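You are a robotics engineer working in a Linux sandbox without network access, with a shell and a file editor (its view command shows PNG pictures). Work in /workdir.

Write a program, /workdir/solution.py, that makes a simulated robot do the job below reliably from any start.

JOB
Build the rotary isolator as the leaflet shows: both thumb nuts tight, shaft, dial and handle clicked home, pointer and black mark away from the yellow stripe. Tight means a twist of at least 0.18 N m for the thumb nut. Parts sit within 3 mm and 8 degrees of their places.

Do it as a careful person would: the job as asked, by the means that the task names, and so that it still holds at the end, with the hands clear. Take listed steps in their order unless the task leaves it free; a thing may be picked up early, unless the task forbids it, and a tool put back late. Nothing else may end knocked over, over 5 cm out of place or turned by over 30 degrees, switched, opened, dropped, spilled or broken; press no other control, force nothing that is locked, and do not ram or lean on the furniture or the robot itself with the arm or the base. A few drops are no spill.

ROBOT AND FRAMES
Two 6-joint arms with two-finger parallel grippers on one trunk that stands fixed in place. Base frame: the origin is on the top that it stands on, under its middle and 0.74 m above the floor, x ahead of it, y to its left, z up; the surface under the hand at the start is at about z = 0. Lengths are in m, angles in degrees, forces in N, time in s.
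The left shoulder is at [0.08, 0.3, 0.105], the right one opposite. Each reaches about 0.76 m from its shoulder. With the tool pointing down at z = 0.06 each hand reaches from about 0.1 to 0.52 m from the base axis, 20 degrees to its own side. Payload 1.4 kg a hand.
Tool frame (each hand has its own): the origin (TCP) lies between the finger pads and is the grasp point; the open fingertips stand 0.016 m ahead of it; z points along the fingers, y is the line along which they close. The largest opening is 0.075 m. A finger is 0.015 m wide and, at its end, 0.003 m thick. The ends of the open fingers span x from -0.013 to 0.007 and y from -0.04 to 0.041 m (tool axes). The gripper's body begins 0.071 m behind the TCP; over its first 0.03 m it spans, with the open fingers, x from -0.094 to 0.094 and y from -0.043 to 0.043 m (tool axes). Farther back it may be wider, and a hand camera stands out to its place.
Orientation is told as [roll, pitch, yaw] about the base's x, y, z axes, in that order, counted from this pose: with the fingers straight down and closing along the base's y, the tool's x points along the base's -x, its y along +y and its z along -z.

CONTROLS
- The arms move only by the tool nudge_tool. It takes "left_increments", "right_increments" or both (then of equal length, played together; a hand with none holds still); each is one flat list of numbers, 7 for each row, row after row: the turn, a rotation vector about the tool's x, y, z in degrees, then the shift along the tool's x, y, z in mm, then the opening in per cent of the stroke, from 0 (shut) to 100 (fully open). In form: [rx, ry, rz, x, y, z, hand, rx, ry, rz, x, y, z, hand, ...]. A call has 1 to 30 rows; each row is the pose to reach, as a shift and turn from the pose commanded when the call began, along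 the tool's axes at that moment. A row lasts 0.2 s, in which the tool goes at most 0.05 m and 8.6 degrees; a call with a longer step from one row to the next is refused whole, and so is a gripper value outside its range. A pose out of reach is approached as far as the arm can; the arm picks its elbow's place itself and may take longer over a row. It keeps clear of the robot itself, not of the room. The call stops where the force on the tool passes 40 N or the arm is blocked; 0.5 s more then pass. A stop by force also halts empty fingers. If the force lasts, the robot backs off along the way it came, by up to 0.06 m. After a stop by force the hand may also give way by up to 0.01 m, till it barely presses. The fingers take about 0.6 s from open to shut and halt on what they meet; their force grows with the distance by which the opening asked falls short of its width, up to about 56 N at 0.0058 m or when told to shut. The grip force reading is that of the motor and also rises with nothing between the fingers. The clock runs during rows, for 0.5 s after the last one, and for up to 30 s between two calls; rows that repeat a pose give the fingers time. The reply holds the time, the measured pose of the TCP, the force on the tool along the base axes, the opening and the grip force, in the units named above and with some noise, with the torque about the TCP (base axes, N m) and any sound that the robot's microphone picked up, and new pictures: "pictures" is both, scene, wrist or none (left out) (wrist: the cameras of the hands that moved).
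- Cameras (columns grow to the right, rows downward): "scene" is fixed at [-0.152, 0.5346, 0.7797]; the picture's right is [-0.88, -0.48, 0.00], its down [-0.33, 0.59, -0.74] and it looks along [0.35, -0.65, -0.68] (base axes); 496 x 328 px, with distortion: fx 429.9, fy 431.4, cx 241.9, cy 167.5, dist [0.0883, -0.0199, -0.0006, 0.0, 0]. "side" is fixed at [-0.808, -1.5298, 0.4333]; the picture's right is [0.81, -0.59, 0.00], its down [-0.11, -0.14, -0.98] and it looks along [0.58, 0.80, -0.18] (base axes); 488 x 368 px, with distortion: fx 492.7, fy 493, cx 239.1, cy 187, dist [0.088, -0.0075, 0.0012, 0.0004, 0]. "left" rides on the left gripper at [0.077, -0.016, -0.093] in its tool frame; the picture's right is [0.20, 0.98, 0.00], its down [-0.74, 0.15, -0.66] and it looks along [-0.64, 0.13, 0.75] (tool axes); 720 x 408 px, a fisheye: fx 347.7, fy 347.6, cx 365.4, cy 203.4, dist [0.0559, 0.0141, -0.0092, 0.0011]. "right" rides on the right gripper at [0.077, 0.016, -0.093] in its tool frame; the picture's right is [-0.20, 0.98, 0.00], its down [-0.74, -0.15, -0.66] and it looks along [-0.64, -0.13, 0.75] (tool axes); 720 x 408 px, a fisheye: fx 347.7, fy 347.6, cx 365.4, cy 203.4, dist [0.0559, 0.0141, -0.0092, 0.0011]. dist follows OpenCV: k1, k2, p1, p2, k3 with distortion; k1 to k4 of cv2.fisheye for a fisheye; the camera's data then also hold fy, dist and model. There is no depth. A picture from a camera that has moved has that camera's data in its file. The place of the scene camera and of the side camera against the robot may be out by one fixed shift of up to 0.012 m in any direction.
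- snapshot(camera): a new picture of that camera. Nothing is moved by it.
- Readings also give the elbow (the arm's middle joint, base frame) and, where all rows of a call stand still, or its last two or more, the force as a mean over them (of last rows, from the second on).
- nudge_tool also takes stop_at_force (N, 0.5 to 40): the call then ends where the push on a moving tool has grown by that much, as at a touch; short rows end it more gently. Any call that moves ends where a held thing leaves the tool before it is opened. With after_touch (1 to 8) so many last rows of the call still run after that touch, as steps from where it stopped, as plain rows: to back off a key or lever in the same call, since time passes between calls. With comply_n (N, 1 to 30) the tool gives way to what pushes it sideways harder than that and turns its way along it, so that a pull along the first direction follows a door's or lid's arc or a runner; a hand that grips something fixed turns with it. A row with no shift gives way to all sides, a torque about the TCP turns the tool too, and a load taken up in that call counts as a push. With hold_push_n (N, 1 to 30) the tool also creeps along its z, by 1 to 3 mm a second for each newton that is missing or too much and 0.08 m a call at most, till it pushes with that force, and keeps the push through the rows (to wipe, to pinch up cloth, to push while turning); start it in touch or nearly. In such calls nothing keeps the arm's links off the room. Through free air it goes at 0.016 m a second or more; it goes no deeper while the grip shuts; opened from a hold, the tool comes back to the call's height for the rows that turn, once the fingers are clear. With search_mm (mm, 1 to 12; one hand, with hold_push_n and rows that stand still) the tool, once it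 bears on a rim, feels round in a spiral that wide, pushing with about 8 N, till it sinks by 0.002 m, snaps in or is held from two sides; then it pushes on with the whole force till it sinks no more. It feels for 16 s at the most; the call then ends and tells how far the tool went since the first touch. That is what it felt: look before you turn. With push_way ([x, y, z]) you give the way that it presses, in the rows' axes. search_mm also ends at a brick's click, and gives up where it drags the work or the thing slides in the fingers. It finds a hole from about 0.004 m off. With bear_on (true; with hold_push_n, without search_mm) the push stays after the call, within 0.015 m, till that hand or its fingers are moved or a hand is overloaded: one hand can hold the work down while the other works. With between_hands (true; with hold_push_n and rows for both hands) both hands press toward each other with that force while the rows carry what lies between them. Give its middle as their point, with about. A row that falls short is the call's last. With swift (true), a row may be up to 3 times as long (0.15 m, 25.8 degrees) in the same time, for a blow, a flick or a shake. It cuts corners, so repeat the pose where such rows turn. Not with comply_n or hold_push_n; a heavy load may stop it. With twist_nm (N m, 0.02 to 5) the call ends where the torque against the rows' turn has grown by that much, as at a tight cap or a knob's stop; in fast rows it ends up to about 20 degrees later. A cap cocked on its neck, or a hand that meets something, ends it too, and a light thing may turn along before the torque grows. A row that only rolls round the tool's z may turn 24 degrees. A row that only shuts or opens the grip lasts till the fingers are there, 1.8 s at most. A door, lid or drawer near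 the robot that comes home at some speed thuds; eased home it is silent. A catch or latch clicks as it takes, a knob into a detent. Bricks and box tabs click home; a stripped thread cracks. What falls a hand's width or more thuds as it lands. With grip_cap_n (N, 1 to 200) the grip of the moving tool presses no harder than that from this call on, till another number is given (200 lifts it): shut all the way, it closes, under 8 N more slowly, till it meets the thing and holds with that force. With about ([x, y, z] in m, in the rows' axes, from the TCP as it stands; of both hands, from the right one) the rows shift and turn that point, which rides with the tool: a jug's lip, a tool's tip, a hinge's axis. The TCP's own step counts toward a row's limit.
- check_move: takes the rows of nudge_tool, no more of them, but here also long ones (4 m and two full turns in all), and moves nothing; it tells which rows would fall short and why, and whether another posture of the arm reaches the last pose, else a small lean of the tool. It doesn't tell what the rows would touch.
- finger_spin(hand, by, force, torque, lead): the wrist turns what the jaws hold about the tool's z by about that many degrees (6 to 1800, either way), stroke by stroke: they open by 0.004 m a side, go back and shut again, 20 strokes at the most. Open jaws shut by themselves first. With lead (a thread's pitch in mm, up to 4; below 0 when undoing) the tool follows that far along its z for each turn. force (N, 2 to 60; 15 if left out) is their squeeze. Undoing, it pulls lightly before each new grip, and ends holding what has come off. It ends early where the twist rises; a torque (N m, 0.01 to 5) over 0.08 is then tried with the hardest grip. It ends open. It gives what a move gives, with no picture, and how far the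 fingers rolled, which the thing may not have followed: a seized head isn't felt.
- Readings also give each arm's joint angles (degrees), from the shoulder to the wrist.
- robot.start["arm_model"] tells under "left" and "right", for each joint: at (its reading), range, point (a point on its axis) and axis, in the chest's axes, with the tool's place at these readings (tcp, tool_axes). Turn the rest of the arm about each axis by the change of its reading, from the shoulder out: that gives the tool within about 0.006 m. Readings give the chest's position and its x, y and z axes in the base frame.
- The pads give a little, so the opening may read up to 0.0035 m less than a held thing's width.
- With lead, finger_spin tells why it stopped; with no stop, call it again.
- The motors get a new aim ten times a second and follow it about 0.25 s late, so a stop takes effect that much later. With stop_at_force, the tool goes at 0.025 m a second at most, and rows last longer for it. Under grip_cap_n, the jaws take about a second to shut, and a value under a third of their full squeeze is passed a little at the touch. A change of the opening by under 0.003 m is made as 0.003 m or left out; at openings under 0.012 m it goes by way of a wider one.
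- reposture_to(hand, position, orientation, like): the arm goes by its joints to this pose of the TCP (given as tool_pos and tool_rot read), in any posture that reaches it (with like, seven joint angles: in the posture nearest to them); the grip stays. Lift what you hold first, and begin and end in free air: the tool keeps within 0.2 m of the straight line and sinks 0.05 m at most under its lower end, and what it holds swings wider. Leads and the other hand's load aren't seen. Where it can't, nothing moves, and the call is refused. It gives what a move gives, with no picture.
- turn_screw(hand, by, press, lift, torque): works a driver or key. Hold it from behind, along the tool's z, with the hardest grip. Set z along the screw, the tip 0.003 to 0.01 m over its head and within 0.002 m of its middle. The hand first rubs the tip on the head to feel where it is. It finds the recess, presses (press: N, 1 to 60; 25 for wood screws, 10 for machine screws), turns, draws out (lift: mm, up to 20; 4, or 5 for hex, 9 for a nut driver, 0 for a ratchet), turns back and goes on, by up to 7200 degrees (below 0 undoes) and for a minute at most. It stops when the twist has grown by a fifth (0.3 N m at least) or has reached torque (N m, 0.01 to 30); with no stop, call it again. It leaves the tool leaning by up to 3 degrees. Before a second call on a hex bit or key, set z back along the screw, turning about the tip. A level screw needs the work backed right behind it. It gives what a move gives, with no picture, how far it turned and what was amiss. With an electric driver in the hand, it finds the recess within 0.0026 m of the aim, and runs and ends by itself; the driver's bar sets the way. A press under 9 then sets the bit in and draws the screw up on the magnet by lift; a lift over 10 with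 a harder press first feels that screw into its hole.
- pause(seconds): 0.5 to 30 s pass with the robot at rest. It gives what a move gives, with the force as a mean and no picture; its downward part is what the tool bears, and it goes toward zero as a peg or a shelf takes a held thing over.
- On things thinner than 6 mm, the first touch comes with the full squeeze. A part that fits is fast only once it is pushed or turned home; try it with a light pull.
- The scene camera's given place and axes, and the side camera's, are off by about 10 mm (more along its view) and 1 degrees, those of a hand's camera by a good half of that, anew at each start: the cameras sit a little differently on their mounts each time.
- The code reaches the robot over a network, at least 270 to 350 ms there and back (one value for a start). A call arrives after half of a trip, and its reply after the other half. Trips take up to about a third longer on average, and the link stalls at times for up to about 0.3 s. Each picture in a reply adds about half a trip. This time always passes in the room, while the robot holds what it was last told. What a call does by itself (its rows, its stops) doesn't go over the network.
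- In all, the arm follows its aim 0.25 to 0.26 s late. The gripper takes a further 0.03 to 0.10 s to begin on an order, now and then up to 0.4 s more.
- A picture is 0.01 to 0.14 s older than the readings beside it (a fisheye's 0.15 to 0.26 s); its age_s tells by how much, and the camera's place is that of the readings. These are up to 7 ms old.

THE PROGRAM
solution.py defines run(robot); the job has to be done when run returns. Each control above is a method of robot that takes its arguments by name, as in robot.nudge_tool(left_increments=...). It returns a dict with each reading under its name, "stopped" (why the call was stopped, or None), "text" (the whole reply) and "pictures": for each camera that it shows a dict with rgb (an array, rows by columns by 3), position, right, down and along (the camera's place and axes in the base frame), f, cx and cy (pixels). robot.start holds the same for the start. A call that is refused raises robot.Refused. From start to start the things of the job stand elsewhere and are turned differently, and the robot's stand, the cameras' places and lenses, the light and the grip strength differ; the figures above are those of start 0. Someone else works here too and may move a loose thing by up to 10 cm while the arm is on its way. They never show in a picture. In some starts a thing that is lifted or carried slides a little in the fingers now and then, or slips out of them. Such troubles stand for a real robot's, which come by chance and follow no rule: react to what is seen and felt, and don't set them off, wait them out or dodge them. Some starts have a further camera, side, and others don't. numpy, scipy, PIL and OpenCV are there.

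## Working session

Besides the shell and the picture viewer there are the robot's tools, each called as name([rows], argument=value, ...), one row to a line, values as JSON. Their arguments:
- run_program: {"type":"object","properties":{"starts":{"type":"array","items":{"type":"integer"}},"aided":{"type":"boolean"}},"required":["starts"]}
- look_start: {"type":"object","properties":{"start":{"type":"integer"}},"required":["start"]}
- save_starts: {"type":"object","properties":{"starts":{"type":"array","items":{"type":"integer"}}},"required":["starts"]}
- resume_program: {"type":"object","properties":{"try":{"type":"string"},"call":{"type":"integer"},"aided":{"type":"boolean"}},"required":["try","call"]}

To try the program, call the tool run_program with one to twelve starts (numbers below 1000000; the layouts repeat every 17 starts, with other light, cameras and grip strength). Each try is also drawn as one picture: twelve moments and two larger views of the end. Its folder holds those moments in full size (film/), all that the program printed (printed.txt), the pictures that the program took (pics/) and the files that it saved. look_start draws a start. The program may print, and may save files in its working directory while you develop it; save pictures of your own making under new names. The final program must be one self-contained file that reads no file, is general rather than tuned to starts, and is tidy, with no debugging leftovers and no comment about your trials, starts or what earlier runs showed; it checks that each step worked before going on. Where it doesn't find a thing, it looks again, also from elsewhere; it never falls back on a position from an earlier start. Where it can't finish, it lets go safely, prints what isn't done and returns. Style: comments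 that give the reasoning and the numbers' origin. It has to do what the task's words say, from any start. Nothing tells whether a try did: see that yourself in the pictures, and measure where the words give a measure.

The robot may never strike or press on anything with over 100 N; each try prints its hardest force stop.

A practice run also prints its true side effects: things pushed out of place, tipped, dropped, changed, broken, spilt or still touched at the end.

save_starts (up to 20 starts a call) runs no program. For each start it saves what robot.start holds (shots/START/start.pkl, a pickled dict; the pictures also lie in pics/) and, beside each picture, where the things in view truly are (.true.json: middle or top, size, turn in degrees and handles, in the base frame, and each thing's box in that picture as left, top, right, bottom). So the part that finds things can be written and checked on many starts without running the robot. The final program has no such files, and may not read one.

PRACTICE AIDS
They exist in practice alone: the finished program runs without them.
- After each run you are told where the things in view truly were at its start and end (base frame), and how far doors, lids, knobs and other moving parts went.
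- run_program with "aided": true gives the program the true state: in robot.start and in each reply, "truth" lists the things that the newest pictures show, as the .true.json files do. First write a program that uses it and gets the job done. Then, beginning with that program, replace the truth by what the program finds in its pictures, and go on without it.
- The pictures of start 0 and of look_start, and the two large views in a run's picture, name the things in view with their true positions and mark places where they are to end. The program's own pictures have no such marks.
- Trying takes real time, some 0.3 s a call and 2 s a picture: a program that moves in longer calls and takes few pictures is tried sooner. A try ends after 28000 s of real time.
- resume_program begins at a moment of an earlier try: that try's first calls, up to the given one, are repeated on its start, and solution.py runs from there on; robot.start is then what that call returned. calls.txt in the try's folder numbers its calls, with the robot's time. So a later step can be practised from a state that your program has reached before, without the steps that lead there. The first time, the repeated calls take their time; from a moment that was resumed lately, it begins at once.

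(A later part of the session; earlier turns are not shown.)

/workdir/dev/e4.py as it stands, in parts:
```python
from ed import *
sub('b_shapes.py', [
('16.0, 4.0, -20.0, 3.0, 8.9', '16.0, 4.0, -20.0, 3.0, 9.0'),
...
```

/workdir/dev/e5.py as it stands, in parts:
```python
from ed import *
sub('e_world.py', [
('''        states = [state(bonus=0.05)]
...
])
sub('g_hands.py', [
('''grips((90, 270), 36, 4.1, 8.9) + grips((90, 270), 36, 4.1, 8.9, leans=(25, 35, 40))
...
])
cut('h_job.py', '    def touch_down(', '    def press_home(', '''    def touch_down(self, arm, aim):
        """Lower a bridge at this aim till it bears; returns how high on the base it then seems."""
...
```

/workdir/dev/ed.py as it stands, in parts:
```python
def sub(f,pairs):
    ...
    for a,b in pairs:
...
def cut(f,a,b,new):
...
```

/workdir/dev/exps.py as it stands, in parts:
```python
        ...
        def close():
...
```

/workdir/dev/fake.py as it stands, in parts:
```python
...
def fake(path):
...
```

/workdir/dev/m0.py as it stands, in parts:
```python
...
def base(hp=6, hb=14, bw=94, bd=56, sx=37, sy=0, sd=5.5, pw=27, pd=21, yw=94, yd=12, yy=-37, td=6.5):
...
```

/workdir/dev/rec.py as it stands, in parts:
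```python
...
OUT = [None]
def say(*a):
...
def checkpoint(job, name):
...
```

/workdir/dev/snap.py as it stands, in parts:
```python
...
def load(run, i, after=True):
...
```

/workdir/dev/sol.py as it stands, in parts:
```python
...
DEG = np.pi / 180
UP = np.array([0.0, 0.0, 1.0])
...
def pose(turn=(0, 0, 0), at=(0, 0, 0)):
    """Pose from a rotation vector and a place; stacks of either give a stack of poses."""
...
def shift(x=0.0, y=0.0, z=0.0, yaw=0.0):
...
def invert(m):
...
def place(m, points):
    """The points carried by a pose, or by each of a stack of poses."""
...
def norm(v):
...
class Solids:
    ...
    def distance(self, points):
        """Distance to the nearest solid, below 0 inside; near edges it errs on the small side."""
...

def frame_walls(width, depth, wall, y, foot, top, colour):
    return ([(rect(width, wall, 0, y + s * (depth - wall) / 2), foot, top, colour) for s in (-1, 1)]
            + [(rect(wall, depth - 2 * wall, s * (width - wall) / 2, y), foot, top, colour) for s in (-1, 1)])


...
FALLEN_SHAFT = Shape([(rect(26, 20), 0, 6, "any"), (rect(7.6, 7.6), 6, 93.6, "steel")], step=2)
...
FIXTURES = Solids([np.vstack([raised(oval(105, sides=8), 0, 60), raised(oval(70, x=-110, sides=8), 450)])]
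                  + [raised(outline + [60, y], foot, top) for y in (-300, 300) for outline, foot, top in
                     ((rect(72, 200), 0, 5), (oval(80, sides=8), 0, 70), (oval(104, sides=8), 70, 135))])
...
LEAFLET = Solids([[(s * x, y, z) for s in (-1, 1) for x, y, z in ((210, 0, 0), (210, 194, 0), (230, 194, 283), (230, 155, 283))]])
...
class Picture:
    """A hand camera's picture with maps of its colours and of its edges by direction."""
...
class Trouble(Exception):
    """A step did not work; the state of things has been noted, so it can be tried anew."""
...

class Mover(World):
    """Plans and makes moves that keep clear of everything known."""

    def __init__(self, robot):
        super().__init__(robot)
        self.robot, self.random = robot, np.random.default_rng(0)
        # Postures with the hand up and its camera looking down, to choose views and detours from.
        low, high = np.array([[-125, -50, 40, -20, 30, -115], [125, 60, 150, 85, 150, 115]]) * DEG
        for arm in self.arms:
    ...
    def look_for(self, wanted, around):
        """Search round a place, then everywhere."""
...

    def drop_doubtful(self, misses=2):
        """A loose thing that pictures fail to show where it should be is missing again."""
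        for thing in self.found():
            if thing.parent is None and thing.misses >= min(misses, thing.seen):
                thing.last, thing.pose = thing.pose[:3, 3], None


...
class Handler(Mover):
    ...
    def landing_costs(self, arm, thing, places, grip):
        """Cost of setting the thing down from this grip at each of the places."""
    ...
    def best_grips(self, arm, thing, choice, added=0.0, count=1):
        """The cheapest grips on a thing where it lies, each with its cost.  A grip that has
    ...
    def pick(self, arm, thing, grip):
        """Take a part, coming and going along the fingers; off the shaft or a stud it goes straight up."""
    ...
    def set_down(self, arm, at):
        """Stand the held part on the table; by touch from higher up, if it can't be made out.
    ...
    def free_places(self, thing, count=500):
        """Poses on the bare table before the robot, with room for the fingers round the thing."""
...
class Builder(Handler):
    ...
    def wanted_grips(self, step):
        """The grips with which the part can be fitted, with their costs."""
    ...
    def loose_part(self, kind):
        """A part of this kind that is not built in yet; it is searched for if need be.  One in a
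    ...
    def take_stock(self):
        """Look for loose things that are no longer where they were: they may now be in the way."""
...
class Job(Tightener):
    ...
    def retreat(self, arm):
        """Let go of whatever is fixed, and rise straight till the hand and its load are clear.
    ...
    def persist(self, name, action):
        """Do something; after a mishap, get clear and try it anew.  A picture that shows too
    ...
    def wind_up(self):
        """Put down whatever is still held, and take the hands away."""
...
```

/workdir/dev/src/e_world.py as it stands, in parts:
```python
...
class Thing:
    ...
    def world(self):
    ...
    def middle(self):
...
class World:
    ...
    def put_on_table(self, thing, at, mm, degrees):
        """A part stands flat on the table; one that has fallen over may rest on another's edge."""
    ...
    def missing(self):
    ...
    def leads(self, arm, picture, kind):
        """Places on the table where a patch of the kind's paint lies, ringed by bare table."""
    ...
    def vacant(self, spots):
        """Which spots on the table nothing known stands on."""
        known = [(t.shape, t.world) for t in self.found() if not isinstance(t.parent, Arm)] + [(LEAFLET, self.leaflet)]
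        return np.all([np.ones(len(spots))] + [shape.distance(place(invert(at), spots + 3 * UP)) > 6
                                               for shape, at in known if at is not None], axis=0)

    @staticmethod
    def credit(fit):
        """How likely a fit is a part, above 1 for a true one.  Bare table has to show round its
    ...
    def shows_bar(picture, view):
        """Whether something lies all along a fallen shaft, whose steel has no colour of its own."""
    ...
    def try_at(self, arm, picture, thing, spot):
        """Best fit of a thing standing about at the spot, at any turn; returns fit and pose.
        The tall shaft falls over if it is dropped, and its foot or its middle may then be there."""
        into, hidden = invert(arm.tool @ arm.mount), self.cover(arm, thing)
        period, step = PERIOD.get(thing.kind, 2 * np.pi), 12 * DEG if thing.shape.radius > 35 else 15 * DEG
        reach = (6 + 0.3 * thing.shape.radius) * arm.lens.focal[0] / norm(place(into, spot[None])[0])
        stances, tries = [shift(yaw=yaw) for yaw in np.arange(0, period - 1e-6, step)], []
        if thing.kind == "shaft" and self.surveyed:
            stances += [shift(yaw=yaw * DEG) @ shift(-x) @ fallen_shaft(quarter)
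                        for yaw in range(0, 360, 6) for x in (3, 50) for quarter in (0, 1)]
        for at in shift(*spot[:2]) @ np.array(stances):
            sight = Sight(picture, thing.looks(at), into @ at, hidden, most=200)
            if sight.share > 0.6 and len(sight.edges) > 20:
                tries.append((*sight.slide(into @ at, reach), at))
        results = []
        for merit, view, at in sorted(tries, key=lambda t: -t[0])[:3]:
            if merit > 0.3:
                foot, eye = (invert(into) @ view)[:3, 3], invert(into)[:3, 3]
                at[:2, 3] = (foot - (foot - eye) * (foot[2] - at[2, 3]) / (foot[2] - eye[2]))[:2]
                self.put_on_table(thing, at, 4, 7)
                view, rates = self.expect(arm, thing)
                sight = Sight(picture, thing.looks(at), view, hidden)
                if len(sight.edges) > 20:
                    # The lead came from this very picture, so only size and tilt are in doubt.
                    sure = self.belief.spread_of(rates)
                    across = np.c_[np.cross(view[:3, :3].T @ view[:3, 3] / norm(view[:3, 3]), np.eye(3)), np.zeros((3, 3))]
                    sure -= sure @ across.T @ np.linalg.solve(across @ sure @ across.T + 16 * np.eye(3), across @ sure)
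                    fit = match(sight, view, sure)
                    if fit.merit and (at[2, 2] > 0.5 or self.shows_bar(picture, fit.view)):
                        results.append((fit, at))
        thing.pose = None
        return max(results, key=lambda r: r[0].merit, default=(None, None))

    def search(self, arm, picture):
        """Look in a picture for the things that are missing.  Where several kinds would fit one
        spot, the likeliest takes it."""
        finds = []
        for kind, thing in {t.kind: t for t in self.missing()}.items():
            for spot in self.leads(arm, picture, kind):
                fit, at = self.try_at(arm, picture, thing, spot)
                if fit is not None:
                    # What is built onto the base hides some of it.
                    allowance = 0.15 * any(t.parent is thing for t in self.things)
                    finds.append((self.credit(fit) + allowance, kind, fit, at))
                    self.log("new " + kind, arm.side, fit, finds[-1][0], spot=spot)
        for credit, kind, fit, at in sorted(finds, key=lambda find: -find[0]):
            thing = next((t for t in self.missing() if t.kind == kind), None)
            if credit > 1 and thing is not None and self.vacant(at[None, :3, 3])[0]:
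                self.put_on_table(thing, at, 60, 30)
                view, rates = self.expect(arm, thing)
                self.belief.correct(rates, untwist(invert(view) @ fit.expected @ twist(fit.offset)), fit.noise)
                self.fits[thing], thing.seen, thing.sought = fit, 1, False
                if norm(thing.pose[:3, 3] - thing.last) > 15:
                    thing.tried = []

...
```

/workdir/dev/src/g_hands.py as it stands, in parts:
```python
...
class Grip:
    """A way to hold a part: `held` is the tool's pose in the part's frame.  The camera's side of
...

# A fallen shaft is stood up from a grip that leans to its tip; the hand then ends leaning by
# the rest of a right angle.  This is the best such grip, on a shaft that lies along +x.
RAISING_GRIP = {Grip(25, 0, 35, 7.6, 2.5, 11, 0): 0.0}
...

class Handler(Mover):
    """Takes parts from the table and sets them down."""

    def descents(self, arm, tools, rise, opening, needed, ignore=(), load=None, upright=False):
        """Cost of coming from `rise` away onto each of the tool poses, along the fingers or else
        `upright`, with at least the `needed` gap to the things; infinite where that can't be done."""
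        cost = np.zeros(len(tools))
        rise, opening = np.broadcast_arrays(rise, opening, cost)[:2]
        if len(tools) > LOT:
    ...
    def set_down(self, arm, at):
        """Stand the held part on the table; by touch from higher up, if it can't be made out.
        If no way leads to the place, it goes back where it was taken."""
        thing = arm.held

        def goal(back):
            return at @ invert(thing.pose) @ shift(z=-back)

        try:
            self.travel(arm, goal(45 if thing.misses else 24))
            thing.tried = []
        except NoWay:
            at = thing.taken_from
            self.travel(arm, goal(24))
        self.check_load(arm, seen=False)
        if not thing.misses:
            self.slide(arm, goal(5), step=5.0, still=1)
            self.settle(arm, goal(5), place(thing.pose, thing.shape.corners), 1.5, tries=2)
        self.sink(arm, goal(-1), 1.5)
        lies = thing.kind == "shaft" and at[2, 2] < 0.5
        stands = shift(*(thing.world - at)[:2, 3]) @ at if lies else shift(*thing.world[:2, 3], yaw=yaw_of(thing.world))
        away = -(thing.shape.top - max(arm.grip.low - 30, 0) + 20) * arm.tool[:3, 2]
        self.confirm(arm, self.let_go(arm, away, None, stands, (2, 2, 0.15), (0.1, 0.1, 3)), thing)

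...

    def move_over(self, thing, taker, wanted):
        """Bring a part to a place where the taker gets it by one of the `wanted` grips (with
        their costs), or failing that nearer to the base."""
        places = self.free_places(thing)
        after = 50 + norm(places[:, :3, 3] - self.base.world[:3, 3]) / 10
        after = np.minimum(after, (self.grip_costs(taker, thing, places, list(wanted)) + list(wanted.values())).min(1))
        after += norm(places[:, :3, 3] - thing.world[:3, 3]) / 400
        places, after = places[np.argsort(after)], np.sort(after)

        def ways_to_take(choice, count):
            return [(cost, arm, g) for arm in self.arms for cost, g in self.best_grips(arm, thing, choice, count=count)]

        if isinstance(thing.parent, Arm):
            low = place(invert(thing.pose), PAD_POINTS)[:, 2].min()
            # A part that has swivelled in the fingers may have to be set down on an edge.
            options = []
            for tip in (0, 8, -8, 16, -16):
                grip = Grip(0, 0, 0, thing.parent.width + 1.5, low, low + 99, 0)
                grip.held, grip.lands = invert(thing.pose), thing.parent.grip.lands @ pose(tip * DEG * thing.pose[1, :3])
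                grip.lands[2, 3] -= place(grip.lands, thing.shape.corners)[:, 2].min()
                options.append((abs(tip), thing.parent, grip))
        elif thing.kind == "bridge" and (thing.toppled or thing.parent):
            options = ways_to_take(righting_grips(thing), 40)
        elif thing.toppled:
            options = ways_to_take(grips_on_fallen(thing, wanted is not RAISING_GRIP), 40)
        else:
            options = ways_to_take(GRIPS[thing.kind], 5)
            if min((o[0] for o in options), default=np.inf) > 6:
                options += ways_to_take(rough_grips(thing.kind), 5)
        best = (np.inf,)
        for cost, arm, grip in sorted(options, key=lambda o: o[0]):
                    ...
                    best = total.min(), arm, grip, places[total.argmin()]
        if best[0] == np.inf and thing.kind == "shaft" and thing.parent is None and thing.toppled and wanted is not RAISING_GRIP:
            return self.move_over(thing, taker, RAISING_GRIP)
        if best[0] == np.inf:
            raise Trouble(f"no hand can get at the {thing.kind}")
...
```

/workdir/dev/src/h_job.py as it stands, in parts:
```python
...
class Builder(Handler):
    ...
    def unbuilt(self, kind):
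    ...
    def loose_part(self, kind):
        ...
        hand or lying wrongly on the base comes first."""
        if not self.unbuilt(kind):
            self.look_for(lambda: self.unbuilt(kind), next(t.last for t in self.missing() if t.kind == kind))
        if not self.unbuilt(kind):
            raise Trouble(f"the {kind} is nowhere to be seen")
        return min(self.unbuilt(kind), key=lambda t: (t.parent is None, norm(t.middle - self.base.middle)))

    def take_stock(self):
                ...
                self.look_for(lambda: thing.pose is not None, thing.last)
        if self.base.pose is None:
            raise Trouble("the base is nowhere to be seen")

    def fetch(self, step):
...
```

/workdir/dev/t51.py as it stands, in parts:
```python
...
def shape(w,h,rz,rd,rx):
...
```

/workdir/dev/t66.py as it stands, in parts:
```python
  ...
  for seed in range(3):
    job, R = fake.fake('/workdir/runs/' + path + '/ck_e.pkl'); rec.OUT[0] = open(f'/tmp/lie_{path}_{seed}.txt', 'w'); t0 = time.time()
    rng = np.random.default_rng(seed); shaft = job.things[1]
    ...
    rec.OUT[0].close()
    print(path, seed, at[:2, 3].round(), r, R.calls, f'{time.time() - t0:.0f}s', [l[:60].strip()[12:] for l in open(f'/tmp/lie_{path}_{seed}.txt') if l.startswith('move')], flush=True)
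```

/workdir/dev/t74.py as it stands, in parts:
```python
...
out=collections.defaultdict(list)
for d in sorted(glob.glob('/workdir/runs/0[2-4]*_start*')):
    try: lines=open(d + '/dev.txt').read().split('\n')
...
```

```bash
cd /workdir/dev; grep -c "nowhere" ../runs/0[2-4]*/dev.txt | grep -v ":0" | tr '\n' ' '; cat > /tmp/e.py <<'EOF'
from ed import *
sub('b_shapes.py', [
('''def frame_walls(''', '''# A dropped nut or cam may come to rest on its rim, here with its top toward +x.
ON_RIM = {"nut": shift(z=12.6) @ pose((0, np.pi / 2, 0)) @ shift(z=-8, yaw=15 * DEG),
          "cam": shift(z=9.5) @ pose((0, np.pi / 2, 0)) @ shift(z=-5.5)}


def frame_walls('''),
])
sub('e_world.py', [
('''                        for yaw in range(0, 360, 6) for x in (3, 50) for quarter in (0, 1)]
''', '''                        for yaw in range(0, 360, 6) for x in (3, 50) for quarter in (0, 1)]
        if thing.kind in ON_RIM and self.surveyed:
            stances += [shift(yaw=yaw * DEG) @ ON_RIM[thing.kind] for yaw in range(0, 360, 15)]
'''),
('''(at[2, 2] > 0.5 or self.shows_bar(picture, fit.view))''', '''(sight.shape is not FALLEN_SHAFT or self.shows_bar(picture, fit.view))'''),
])
cut('g_hands.py', '# A fallen shaft is stood up from a grip', 'class Handler', '''# Grips across a part that lies on its side with its top toward +x, near its centre of mass:
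# width, lowest and highest of the pads, and places along it.
ACROSS = {"shaft": (7.6, 2.5, 11, (-14, 6, 23)), "nut": (25.2, 6, 18, (1.5,)), "cam": (26, 3.5, 15, (0,))}


def grips_on_fallen(thing, raising):
    """Grips to stand a fallen part up, or else to lay it elsewhere.  For the first the hand leans
    to the part's top, and ends leaning the other way.  It would meet the table before a nut or a
    cam is upright, so these are let go at a slant of 35 degrees, from which they fall upright."""
    way, (width, low, high, places) = thing.pose[:3, 2], ACROSS[thing.kind]
    lands = lying = invert(shift(*thing.middle[:2], yaw=np.arctan2(way[1], way[0]))) @ thing.pose
    ways = list(itertools.product((0, 180), (-35, -25, -12, 0, 12, 25, 35, 45)))
    if raising and thing.kind == "shaft":
        ways, lands = [(0, 25), (0, 35), (0, 45)], pose()
    elif raising:
        ways, lands = [w for lean in (20, 28, 36) for w in ((0, lean), (180, -lean))], pose((0, -55 * DEG, 0)) @ lying
        lands[:3, 3] = 0, 0, -place(lands, thing.shape.corners)[:, 2].min() + lands[2, 3]
    found = [Grip(x, heading, lean, width, low, high, 0) for x in places for heading, lean in ways]
    for grip in found:
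        grip.tool = grip.held = invert(lying) @ grip.tool
        grip.lands, grip.rough, grip.opening = lands, True, width + 12.5
        grip.low = thing.shape.top - 15         # so that the hand comes from 37 mm away
    return found


''')
sub('g_hands.py', [
('''        lies = thing.kind == "shaft" and at[2, 2] < 0.5
''', '''        lies = thing.kind in ACROSS and at[2, 2] < 0.5
'''),
('''    def move_over(self, thing, taker, wanted):
        """Bring a part to a place where the taker gets it by one of the `wanted` grips (with
        their costs), or failing that nearer to the base."""''', '''    def move_over(self, thing, taker, wanted, raising=True):
        """Bring a part to a place where the taker gets it by one of the `wanted` grips (with
        their costs), or failing that nearer to the base.  A fallen part is stood up on the way;
        if that can't be done from where it lies, it is first laid where it can."""'''),
('''        elif thing.toppled:
            options = ways_to_take(grips_on_fallen(thing, wanted is not RAISING_GRIP), 40)
''', '''        elif fallen:
            options = ways_to_take(grips_on_fallen(thing, raising), 40)
'''),
('''        if isinstance(thing.parent, Arm):
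            low = place''', '''        fallen = thing.kind in ACROSS and thing.parent is None and thing.toppled
        if isinstance(thing.parent, Arm):
            low = place'''),
('''        if best[0] == np.inf and thing.kind == "shaft" and thing.parent is None and thing.toppled and wanted is not RAISING_GRIP:
            return self.move_over(thing, taker, RAISING_GRIP)
''', '''        if best[0] == np.inf and fallen and raising:
            width, low, high, along_it = ACROSS[thing.kind]
            return self.move_over(thing, taker, {Grip(along_it[-1], 0, 35, width, low, high, 0): 0.0}, raising=False)
'''),
])
sub('f_moves.py', [
('''class Mover(World):''', '''class Lost(Exception):
    """Something that the job needs was searched for in vain."""


class Mover(World):'''),
('''    def drop_doubtful(''', '''    def insist_on(self, kind, wanted):
        """Search for something that the job can't go on without; the views differ each time."""
        for _ in range(3):
            if wanted() or self.look_for(wanted, next(t.last for t in self.missing() if t.kind == kind)):
                return
        raise Lost(f"the {kind} is nowhere to be seen")

    def drop_doubtful('''),
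])
sub('h_job.py', [
('''        if not self.unbuilt(kind):
            self.look_for(lambda: self.unbuilt(kind), next(t.last for t in self.missing() if t.kind == kind))
        if not self.unbuilt(kind):
            raise Trouble(f"the {kind} is nowhere to be seen")
''', '''        self.insist_on(kind, lambda: self.unbuilt(kind))
'''),
('''        if self.base.pose is None:
            raise Trouble("the base is nowhere to be seen")
''', '''        self.insist_on("base", lambda: self.base.pose is not None)
'''),
])
EOF
PYTHONPATH=. python /tmp/e.py && bash build.sh && sed -n 1,100p src/a_maths.py | grep -n "def shift" -A8; cat > t75.py <<'EOF'
"""search for a missing nut / cam in recorded pictures"""
import sys, snap, rec
from sol import *
run, kind = sys.argv[1:3]; idx = range(*map(int, sys.argv[3:6]))
class L: pass
out = []
for i in idx:
    job, arm, data = snap.load(run, i); job.surveyed = True; job.log = lambda *a, **k: None
    known = [(t.world[:3, 3], t.world[2, 2]) for t in job.things if t.kind == kind and t.pose is not None and t.parent is None]
    for t in job.things:
        if t.kind == kind and t.parent is None: t.pose = None
    thing = next((t for t in job.missing() if t.kind == kind), None)
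    if thing is None: continue
    picture = Picture(data)
    for spot in job.leads(arm, picture, kind):
        fit, at = job.try_at(arm, picture, thing, spot)
        if fit is not None and job.credit(fit) > 0.9:
            true = any(norm(p[:2] - at[:2, 3]) < 20 for p, _ in known)
            out.append(f"{i}:{at[0,3]:.0f},{at[1,3]:.0f}{'K' if true else ''} c={job.credit(fit):.2f} " + ('up' if at[2, 2] > 0.5 else f"RIM {np.arctan2(at[1,2], at[0,2]) / DEG:.0f}"))
print(' | '.join(out))
EOF
export OMP_NUM_THREADS=1; time (python t75.py 049_start123 nut 278 400 2 & python t75.py 049_start123 nut 279 400 2; wait)
```

```text
../runs/039_start61/dev.txt:9 ../runs/043_start86/dev.txt:11 ../runs/048_start121/dev.txt:10 ../runs/049_start123/dev.txt:16 37:def shift(x=0.0, y=0.0, z=0.0, yaw=0.0):
38-    return pose((0, 0, yaw), (x, y, z))
39-
40-
41-def twist(v):
42-    """Pose from six numbers: shift, then rotation vector."""
43-    return pose(v[..., 3:], v[..., :3])
44-
45-
278:424,-252 c=1.07 RIM 30 | 282:115,-463 c=1.05 RIM 0 | 282:421,-253 c=1.00 RIM 0 | 290:423,-253 c=1.06 RIM 30 | 294:425,-251 c=1.13 RIM 15 | 296:421,-249 c=1.01 RIM 15 | 308:95,287 c=0.95 RIM -15 | 310:423,-250 c=1.04 RIM 15 | 312:423,-253 c=1.05 RIM 30 | 314:422,-253 c=1.02 RIM 15 | 326:424,-251 c=1.02 RIM 30 | 328:115,-447 c=1.04 RIM 0 | 328:422,-251 c=1.03 RIM 15 | 330:421,-250 c=1.04 RIM 0 | 338:189,438 c=0.93 RIM 90 | 340:291,74 c=0.94 RIM 60 | 342:423,-251 c=1.08 RIM 30 | 344:425,-252 c=1.05 RIM 30 | 346:115,-466 c=0.99 RIM 0 | 346:423,-252 c=1.03 RIM 30 | 352:335,377 c=1.03 RIM 90 | 352:342,447 c=0.92 RIM -90 | 352:19,452 c=0.92 RIM -75 | 358:424,-254 c=1.10 RIM 30 | 362:96,219 c=1.01 RIM -15 | 366:87,-379 c=0.92 RIM -90 | 374:423,-253 c=1.08 RIM 30 | 376:423,-251 c=1.06 RIM 15 | 378:421,-252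 c=1.04 RIM 0 | 386:594,442 c=0.92 RIM -105 | 386:261,447 c=0.92 RIM -90 | 390:423,-251 c=1.07 RIM 15 | 394:111,218 c=0.90 RIM 180
279:194,-236 c=1.08 RIM -30 | 279:421,-250 c=1.03 RIM 15 | 281:424,-253 c=1.14 RIM 30 | 293:22,361 c=1.02 RIM -105 | 295:422,-249 c=1.05 RIM 0 | 297:423,-252 c=1.14 RIM 30 | 299:422,-250 c=1.02 RIM 15 | 301:84,-359 c=0.98 RIM -15 | 301:85,-341 c=0.98 RIM 0 | 305:97,390 c=0.97 RIM 0 | 307:421,-250 c=1.18 RIM 15 | 309:421,-248 c=1.12 RIM 15 | 311:424,-252 c=1.05 RIM 15 | 313:423,-251 c=1.19 RIM 15 | 317:421,-250 c=1.03 RIM 15 | 321:333,446 c=0.92 RIM -90 | 321:19,452 c=0.92 RIM -90 | 323:99,335 c=1.00 RIM 0 | 325:37,223 c=1.01 RIM 0 | 327:423,-251 c=0.99 RIM 30 | 329:423,-252 c=1.12 RIM 30 | 333:54,-393 c=0.91 RIM 90 | 335:423,-251 c=1.02 RIM 30 | 343:423,-250 c=1.06 RIM 15 | 345:424,-253 c=1.01 RIM 45 | 355:100,335 c=1.00 RIM 0 | 359:422,-251 c=1.01 RIM 15 | 361:422,-250 c=1.04 RIM 15 | 363:422,-251 c=1.03 RIM 15 | 367:9,358 c=0.95 RIM 75 | 371:103,-206 c=1.01 RIM 180 | 371:281,45 c=0.93 RIM -90 | 371:95,288 c=0.96 RIM -15 | 373:88,226 c=0.92 RIM -90 | 373:73,225 c=0.90 RIM -90 | 375:422,-251 c=1.07 RIM 15 | 377:424,-251 c=0.98 RIM 30 | 381:424,-252 c=1.03 RIM 30 | 383:90,-393 c=0.92 RIM 90 | 385:318,305 c=1.06 RIM 75 | 387:422,-252 c=1.15 RIM 15 | 389:51,388 c=0.98 RIM 165 | 389:36,439 c=0.97 RIM 90 | 391:219,-341 c=0.92 RIM 60 | 391:423,-251 c=1.03 RIM 30 | 393:423,-247 c=1.03 RIM 15 | 395:189,-236 c=1.04 RIM -30 | 395:422,-250 c=1.03 RIM 15
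real	0m35.009s
user	1m5.493s
sys	0m1.733s
```

```bash
cd /workdir/dev; cat > /tmp/e.py <<'EOF'
from ed import *
sub('e_world.py', [
('''        known = [(t.shape, t.world) for t in self.found() if not isinstance(t.parent, Arm)] + [(LEAFLET, self.leaflet)]
        return np.all([np.ones(len(spots))] + [shape.distance(place(invert(at), spots + 3 * UP)) > 6
                                               for shape, at in known if at is not None], axis=0)
''', '''        known = [(t.shape, t.world) for t in self.found() if not isinstance(t.parent, Arm)]
        known += [(FIXTURES, pose())] + [(LEAFLET, self.leaflet)] * (self.leaflet is not None)
        return np.all([shape.distance(place(invert(at), spots + 3 * UP)) > 6 for shape, at in known], axis=0)
'''),
('''                    # What is built onto the base hides some of it.
                    allowance = 0.15 * any(t.parent is thing for t in self.things)
''', '''                    # What is built onto the base hides some of it.  Any dark patch looks much like
                    # a nut on its rim, so that is doubted far from where the part went missing.
                    allowance = 0.15 * any(t.parent is thing for t in self.things)
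                    allowance -= 0.1 * (kind in ON_RIM and at[2, 2] < 0.5 and norm((at[:3, 3] - thing.last)[:2]) > 120)
'''),
])
EOF
PYTHONPATH=. python /tmp/e.py && bash build.sh; export OMP_NUM_THREADS=1
(python t75.py 048_start100 cam 12 110 2 | sed 's/ | /\n/g' | awk '/RIM/ || !/K/ {print; next} {n++} END {print "true upright", n}' | tr '\n' '|' ; echo) & (python t75.py 048_start111 nut 12 150 2 | sed 's/ | /\n/g' | awk '/RIM/ || !/K/ {print; next} {n++} END {print "true upright", n}' | tr '\n' '|'; echo); wait
cat > t76.py <<'EOF'
"""nut or cam on its rim, offline planning"""
import sys, time, rec, fake
from sol import *
for path in sys.argv[1:]:
  for seed in range(4):
    job, R = fake.fake('/workdir/runs/' + path + '/ck_e.pkl'); rec.OUT[0] = open(f'/tmp/rim_{path}_{seed}.txt', 'w'); t0 = time.time()
    kind = ('nut', 'cam')[seed % 2]
    rng = np.random.default_rng(seed); thing = next(t for t in job.things if t.kind == kind)
    for _ in range(100):
        at = rng.choice(job.free_places(thing)) @ ON_RIM[kind]
        if norm(at[:3, 3] - job.base.middle) < 250: break
    job.put_on_table(thing, at, 1, 1); step = next(s for s in job.steps if s.kind == kind)
    def up():
        for _ in range(3):
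            if thing.toppled: job.move_over(thing, job.fitter, job.wanted_grips(step))
    try: job.persist(kind, up); r = 'ok' if not thing.toppled else 'STILL'
    except Trouble as e: r = str(e)
    rec.OUT[0].close()
    print(path, kind, at[:2, 3].round(), r, R.calls, f'{time.time() - t0:.0f}s', [l[:50].strip()[9:] for l in open(f'/tmp/rim_{path}_{seed}.txt') if l.startswith(('move', 'TROUBLE'))][:4], flush=True)
EOF
(python t76.py 028_start30 028_start32 028_start34 & python t76.py 028_start36 027_start20 028_start46; wait) 2>&1 | cut -c1-210
```

```text
46:110,-176 c=1.31 up|52:345,9 c=1.06 RIM -75|58:397,5 c=1.10 RIM -75|96:270,22 c=1.02 RIM 30|true upright 24|
16:95,279 c=0.99 RIM 0|16:100,345 c=0.95 RIM -15|true upright 39|
028_start36 nut [298. 102.] ok 14 13s [' left (1.5, 180, -20, 0, 0, 0) 4.22 [310.']
028_start30 nut [ 210. -136.] ok 14 18s [' right (1.5, 0, 20, 0, 0, 0) 3.97 [196. -']
028_start36 cam [242.  20.] ok 14 8s [' right (0, 0, 20, 0, 0, 0) 5.61 [ 304. -3']
028_start36 nut [296.  89.] ok 13 14s [' left (1.5, 0, 20, 0, 0, 0) 4.59 [277.  6']
028_start30 cam [ 438. -216.] ok 25 18s [' right (0, 0, -12, 0, 0, 0) 5.17 [ 412. -', ' right (0, 180, -20, 0, 0, 0) 3.63 [ 394.']
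028_start36 cam [233.  25.] ok 25 15s [' right (0, 0, 0, 0, 0, 0) 3.76 [ 358. -26', ' right (0, 0, 20, 0, 0, 0) 4.34 [ 352. -3']
028_start30 nut [ 447. -354.] ok 14 18s [' right (1.5, 180, -20, 0, 0, 0) 3.52 [ 42']
028_start30 cam [204.   9.] ok 14 9s [' left (0, 0, 20, 0, 0, 0) 4.78 [214.  20.']
027_start20 nut [ 361. -428.] ok 25 37s [' right (1.5, 180, 0, 0, 0, 0) 2.62 [ 343.', ' right (1.5, 180, -20, 0, 0, 0) 3.27 [ 34']
028_start32 nut [375. 156.] ok 24 26s [' left (1.5, 180, 0, 0, 0, 0) 3.04 [241. 1', ' left (1.5, 180, -20, 0, 0, 0) 3.92 [154.']
028_start32 cam [324. 103.] ok 25 12s [' left (0, 0, 0, 0, 0, 0) 2.92 [220. 110.]', ' left (0, 180, -20, 0, 0, 0) 4.21 [187.']
027_start20 cam [ 402. -198.] ok 26 19s [' right (0, 0, 0, 0, 0, 0) 3.45 [ 379. -19', ' right (0, 180, -20, 0, 0, 0) 4.21 [ 346.']
028_start32 nut [203.  58.] ok 13 11s [' right (1.5, 0, 20, 0, 0, 0) 5.56 [ 250.']
028_start32 cam [370. 187.] ok 13 6s [' left (0, 0, 20, 0, 0, 0) 5.02 [253.  65.']
027_start20 nut [220.   3.] ok 13 19s [' right (1.5, 180, -20, 0, 0, 0) 4.01 [211']
028_start34 nut [194. -90.] ok 15 16s [' right (1.5, 0, 20, 0, 0, 0) 4.77 [ 355.']
027_start20 cam [262. -42.] ok 14 10s [' left (0, 180, -20, 0, 0, 0) 3.88 [247. -']
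028_start34 cam [ 309. -452.] ok 12 6s [' right (0, 180, -20, 0, 0, 0) 4.06 [ 304.']
028_start34 nut [ 355. -359.] ok 12 15s [' right (1.5, 180, -20, 0, 0, 0) 3.7 [ 349']
028_start34 cam [ 329. -391.] ok 23 16s [' right (0, 180, 0, 0, 0, 0) 2.88 [ 331. -', ' right (0, 180, -20, 0, 0, 0) 3.85 [ 280.']
028_start46 nut [ 218. -261.] ok 26 38s [' right (1.5, 180, 0, 0, 0, 0) 4.14 [ 316.', ' right (1.5, 0, 20, 0, 0, 0) 3.29 [ 316.']
028_start46 cam [333. -21.] ok 27 18s [' left (0, 0, 0, 0, 0, 0) 4.17 [247. -49.]', ' left (0, 180, -20, 0, 0, 0) 4.14 [238. -']
028_start46 nut [ 518. -237.] ok 26 32s [' right (1.5, 0, 0, 0, 0, 0) 3.26 [ 418. -', ' right (1.5, 0, 20, 0, 0, 0) 3.51 [ 313.']
028_start46 cam [237.  52.] ok 15 10s [' left (0, 180, -20, 0, 0, 0) 3.99 [238.']
```

```bash
cd /workdir/dev; cat >> exps.py <<'EOF'
def layrim(job, R):
    """stand a nut and a cam on their rims on purpose, then recover"""
    arm = job.fitter
    for kind, width in (('nut', 25.2), ('cam', 26)):
        heads = range(0, 360, 30) if kind == 'nut' else (0, 180)
        choice = [Grip(0, h, lean, width, 3.2, 11, 0) for h in heads for lean in (38, 42)]
        options = [(c, i, t, g) for i, t in enumerate(job.unbuilt(kind)) for c, g in job.best_grips(arm, t, choice)]
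        if not options:
            thing = job.loose_part(kind); job.persist('m', lambda: job.move_over(thing, arm, {g: 0.0 for g in choice}))
            options = [(c, 0, thing, g) for c, g in job.best_grips(arm, thing, choice)]
        _, _, thing, grip = min(options, key=lambda o: o[:2])
        job.persist('pick', lambda: job.pick(arm, thing, grip))
        h = grip.key[1] * DEG
        grip.held = invert(thing.pose)
        grip.lands = pose((0, -82 * DEG, 0)) @ shift(yaw=-h); grip.lands[2, 3] -= place(grip.lands, thing.shape.corners)[:, 2].min()
        places = job.free_places(thing); costs = job.landing_costs(arm, thing, places, grip) + norm(places[:, :3, 3] - job.base.middle) / 100
        rec.say('LAY', kind, grip.key, costs.min())
        try: job.set_down(arm, places[costs.argmin()] @ grip.lands)
        except Trouble as e: rec.say('lay:', str(e))
        if thing.pose is not None: job.lose(thing)
        job.retreat(arm); job.take_stock(); rec.say('FOUND', kind, thing.pose is not None and thing.pose[2, 2]); rec.checkpoint(job, kind)
        step = next(s for s in job.steps if s.kind == kind)
        def up():
            for _ in range(3):
                job.take_stock(); job.insist_on(kind, lambda: thing.pose is not None)
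                if thing.toppled or thing.parent: job.move_over(thing, job.fitter, job.wanted_grips(step))
        job.persist(kind, up); rec.say('UP', kind, thing.pose[:3, 3], thing.pose[2, 2])
    job.wind_up()
EOF
echo '{"exp":"layrim"}' > cfg.json; cat > t77.py <<'EOF'
import sys, rec, fake, exps
from sol import *
rec.checkpoint = lambda *a: None
for path in sys.argv[1:]:
    job, R = fake.fake('/workdir/runs/' + path + '/ck_e.pkl'); rec.OUT[0] = open(f'/tmp/lay_{path}.txt', 'w')
    def lose(thing): pass
    job.lose = lose
    exps.layrim(job, R); rec.OUT[0].close()
    print(path, [l.strip()[:70] for l in open(f'/tmp/lay_{path}.txt') if l.startswith(('LAY', 'lay', 'FOUND', 'UP', 'TROUBLE'))])
EOF
export OMP_NUM_THREADS=1; (timeout 200 python t77.py 028_start30 & timeout 200 python t77.py 028_start34; wait) 2>&1 | tail -8 | cut -c1-400
```

```text
028_start30 ['LAY nut (0, 90, 38, 0, 0, 0) inf', 'FOUND nut 0.9999999999999999', 'UP nut [ 307.7  -602.44    0.  ] 0.9999999999999999', 'LAY cam (0, 0, 38, 0, 0, 0) inf', 'FOUND cam 0.9999999999999999', 'UP cam [ 259.98 -483.56    0.  ] 0.9999999999999999']
028_start34 ['LAY nut (0, 270, 38, 0, 0, 0) inf', 'FOUND nut 1.0000000000000002', 'UP nut [ 350.21 -193.56    0.  ] 1.0000000000000002', 'LAY cam (0, 0, 38, 0, 0, 0) inf', 'FOUND cam 1.0', 'UP cam [ 200.2  -570.84    0.  ] 1.0']
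```

```bash
cd /workdir/dev; python - <<'EOF'
s=open('exps.py').read()
s=s.replace("""        grip.lands = pose((0, -82 * DEG, 0)) @ shift(yaw=-h); grip.lands[2, 3] -= place(grip.lands, thing.shape.corners)[:, 2].min()
        places = job.free_places(thing); costs = job.landing_costs(arm, thing, places, grip) + norm(places[:, :3, 3] - job.base.middle) / 100
        rec.say('LAY', kind, grip.key, costs.min())
""","""        places = job.free_places(thing)
        for up in (0, 3, 6, 9, 12, 15, 20):
            grip.lands = pose((0, -80 * DEG, 0)) @ shift(yaw=-h); grip.lands[2, 3] -= place(grip.lands, thing.shape.corners)[:, 2].min() - up
            costs = job.landing_costs(arm, thing, places, grip) + norm(places[:, :3, 3] - job.base.middle) / 100
            if costs.min() < np.inf: break
        rec.say('LAY', kind, grip.key, costs.min(), up)
""")
open('exps.py','w').write(s)
EOF
export OMP_NUM_THREADS=1; (timeout 200 python t77.py 028_start30 & timeout 200 python t77.py 028_start34; wait) 2>&1 | tail -8 | cut -c1-400
```

```text
028_start34 ['LAY nut (0, 270, 38, 0, 0, 0) 5.12776127439218 0', 'FOUND nut 0.17364817766693041', 'UP nut [ 364.38 -342.57    0.  ] 1.0', 'LAY cam (0, 0, 38, 0, 0, 0) 6.201359004462385 0', 'FOUND cam 0.17364817766693041', 'UP cam [ 123.58 -544.39    0.  ] 1.0']
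028_start30 ['LAY nut (0, 90, 38, 0, 0, 0) 3.353344044067855 0', 'FOUND nut 0.17364817766693041', 'UP nut [ 388.3  -318.51    0.  ] 1.0000000000000004', 'LAY cam (0, 0, 38, 0, 0, 0) 4.547743973388385 0', 'FOUND cam 0.17364817766693041', 'UP cam [ 391.51 -234.7     0.  ] 1.0']
```

run_program(starts=[124,125])

```text
start 124: the program ran to its end; ended at 407 s after 150 calls; force stops 0; side effects: none; picture: runs/050_start124/film.png
truly, at the start (base frame, m): contact deck middle [0.15, -0.089, 0.008], turned 151.0 degrees; contact bridge middle [0.143, -0.006, 0.005], turned 143.0 degrees; switch cam middle [0.351, -0.289, 0.006], turned 178.0 degrees; contact deck middle [0.374, 0.076, 0.008], turned -75.0 degrees; contact bridge middle [0.235, -0.436, 0.005], turned 67.0 degrees; switch cam middle [0.27, -0.337, 0.006], turned -112.0 degrees; contact deck middle [0.401, 0.294, 0.008], turned 133.0 degrees; contact bridge middle [0.17, -0.299, 0.005], turned 45.0 degrees; switch cam middle [0.436, -0.185, 0.006], turned -119.0 degrees; end plate middle [0.27, 0.194, 0.007], turned 173.0 degrees; square shaft middle [0.332, -0.01, 0.047], turned -62.0 degrees; thumb nut middle [0.408, -0.399, 0.007], turned -84.0 degrees; thumb nut middle [0.39, -0.493, 0.007], turned 71.0 degrees; dial plate middle [0.276, -0.274, 0.012], turned -104.0 degrees; switch handle middle [0.205, -0.531, 0.015], turned 13.0 degrees; isolator base middle [0.295, -0.15, 0.042], turned -90.0 degrees
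truly, at the end (base frame, m): contact deck middle [0.15, -0.089, 0.008], turned 151.0 degrees; contact bridge middle [0.143, -0.006, 0.005], turned 143.0 degrees; switch cam middle [0.233, 0.09, 0.006], turned 169.0 degrees; contact deck middle [0.374, 0.076, 0.008], turned -75.0 degrees; contact bridge middle [0.235, -0.436, 0.005], turned 67.0 degrees; switch cam middle [0.27, -0.337, 0.006], turned -112.0 degrees; contact deck middle [0.401, 0.294, 0.008], turned 133.0 degrees; contact bridge middle [0.17, -0.299, 0.005], turned 45.0 degrees; switch cam middle [0.436, -0.185, 0.006], turned -119.0 degrees; end plate middle [0.27, 0.194, 0.007], turned 173.0 degrees; square shaft middle [0.332, -0.01, 0.047], turned -62.0 degrees; thumb nut middle [0.408, -0.399, 0.007], turned -84.0 degrees; thumb nut middle [0.308, -0.417, 0.007], turned 40.0 degrees; dial plate middle [0.276, -0.274, 0.012], turned -104.0 degrees; switch handle middle [0.205, -0.531, 0.015], turned 13.0 degrees; isolator base middle [0.295, -0.15, 0.042], turned -90.0 degrees
nut: the fingers don't get down round the nut
done 0 cpu 66 wall 445 MB 333

start 125: the program ran to its end; ended at 356 s after 126 calls; force stops 0; side effects: none; picture: runs/050_start125/film.png
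truly, at the start (base frame, m): contact deck middle [0.17, -0.049, 0.008], turned 17.0 degrees; contact bridge middle [0.359, -0.495, 0.005], turned -152.0 degrees; switch cam middle [0.327, -0.345, 0.006], turned 53.0 degrees; contact deck middle [0.325, 0.041, 0.008], turned 4.0 degrees; contact bridge middle [0.249, -0.406, 0.005], turned -77.0 degrees; switch cam middle [0.377, -0.307, 0.006], turned -57.0 degrees; contact deck middle [0.288, 0.223, 0.008], turned 46.0 degrees; contact bridge middle [0.394, -0.261, 0.005], turned 150.0 degrees; switch cam middle [0.193, -0.348, 0.006], turned -136.0 degrees; end plate middle [0.157, 0.103, 0.007], turned -162.0 degrees; square shaft middle [0.306, -0.038, 0.047], turned -123.0 degrees; thumb nut middle [0.165, -0.42, 0.007], turned 23.0 degrees; thumb nut middle [0.384, -0.194, 0.007], turned -82.0 degrees; dial plate middle [0.148, -0.207, 0.012], turned 132.0 degrees; switch handle middle [0.14, -0.494, 0.015], turned -40.0 degrees; leaflet middle [0.567, -0.254, 0.133], turned -86.0 degrees
truly, at the end (base frame, m): contact deck middle [0.17, -0.049, 0.008], turned 17.0 degrees; contact bridge middle [0.359, -0.495, 0.005], turned -152.0 degrees; switch cam middle [0.339, -0.348, 0.006], turned 34.0 degrees; contact deck middle [0.325, 0.041, 0.008], turned 4.0 degrees; contact bridge middle [0.249, -0.406, 0.005], turned -77.0 degrees; switch cam middle [0.377, -0.307, 0.006], turned -57.0 degrees; contact deck middle [0.288, 0.223, 0.008], turned 46.0 degrees; contact bridge middle [0.394, -0.261, 0.005], turned 150.0 degrees; switch cam middle [0.193, -0.348, 0.006], turned -136.0 degrees; end plate middle [0.157, 0.103, 0.007], turned -162.0 degrees; square shaft middle [0.306, -0.038, 0.047], turned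 -123.0 degrees; thumb nut middle [0.165, -0.42, 0.007], turned 23.0 degrees; thumb nut middle [0.378, -0.089, 0.007], turned -143.0 degrees; dial plate middle [0.148, -0.207, 0.012], turned 132.0 degrees; switch handle middle [0.14, -0.494, 0.015], turned -40.0 degrees; leaflet middle [0.567, -0.254, 0.133], turned -86.0 degrees
cam: the cam is no longer where it was seen
cam: the cam is no longer where it was seen
done 0 cpu 75 wall 405 MB 300
```

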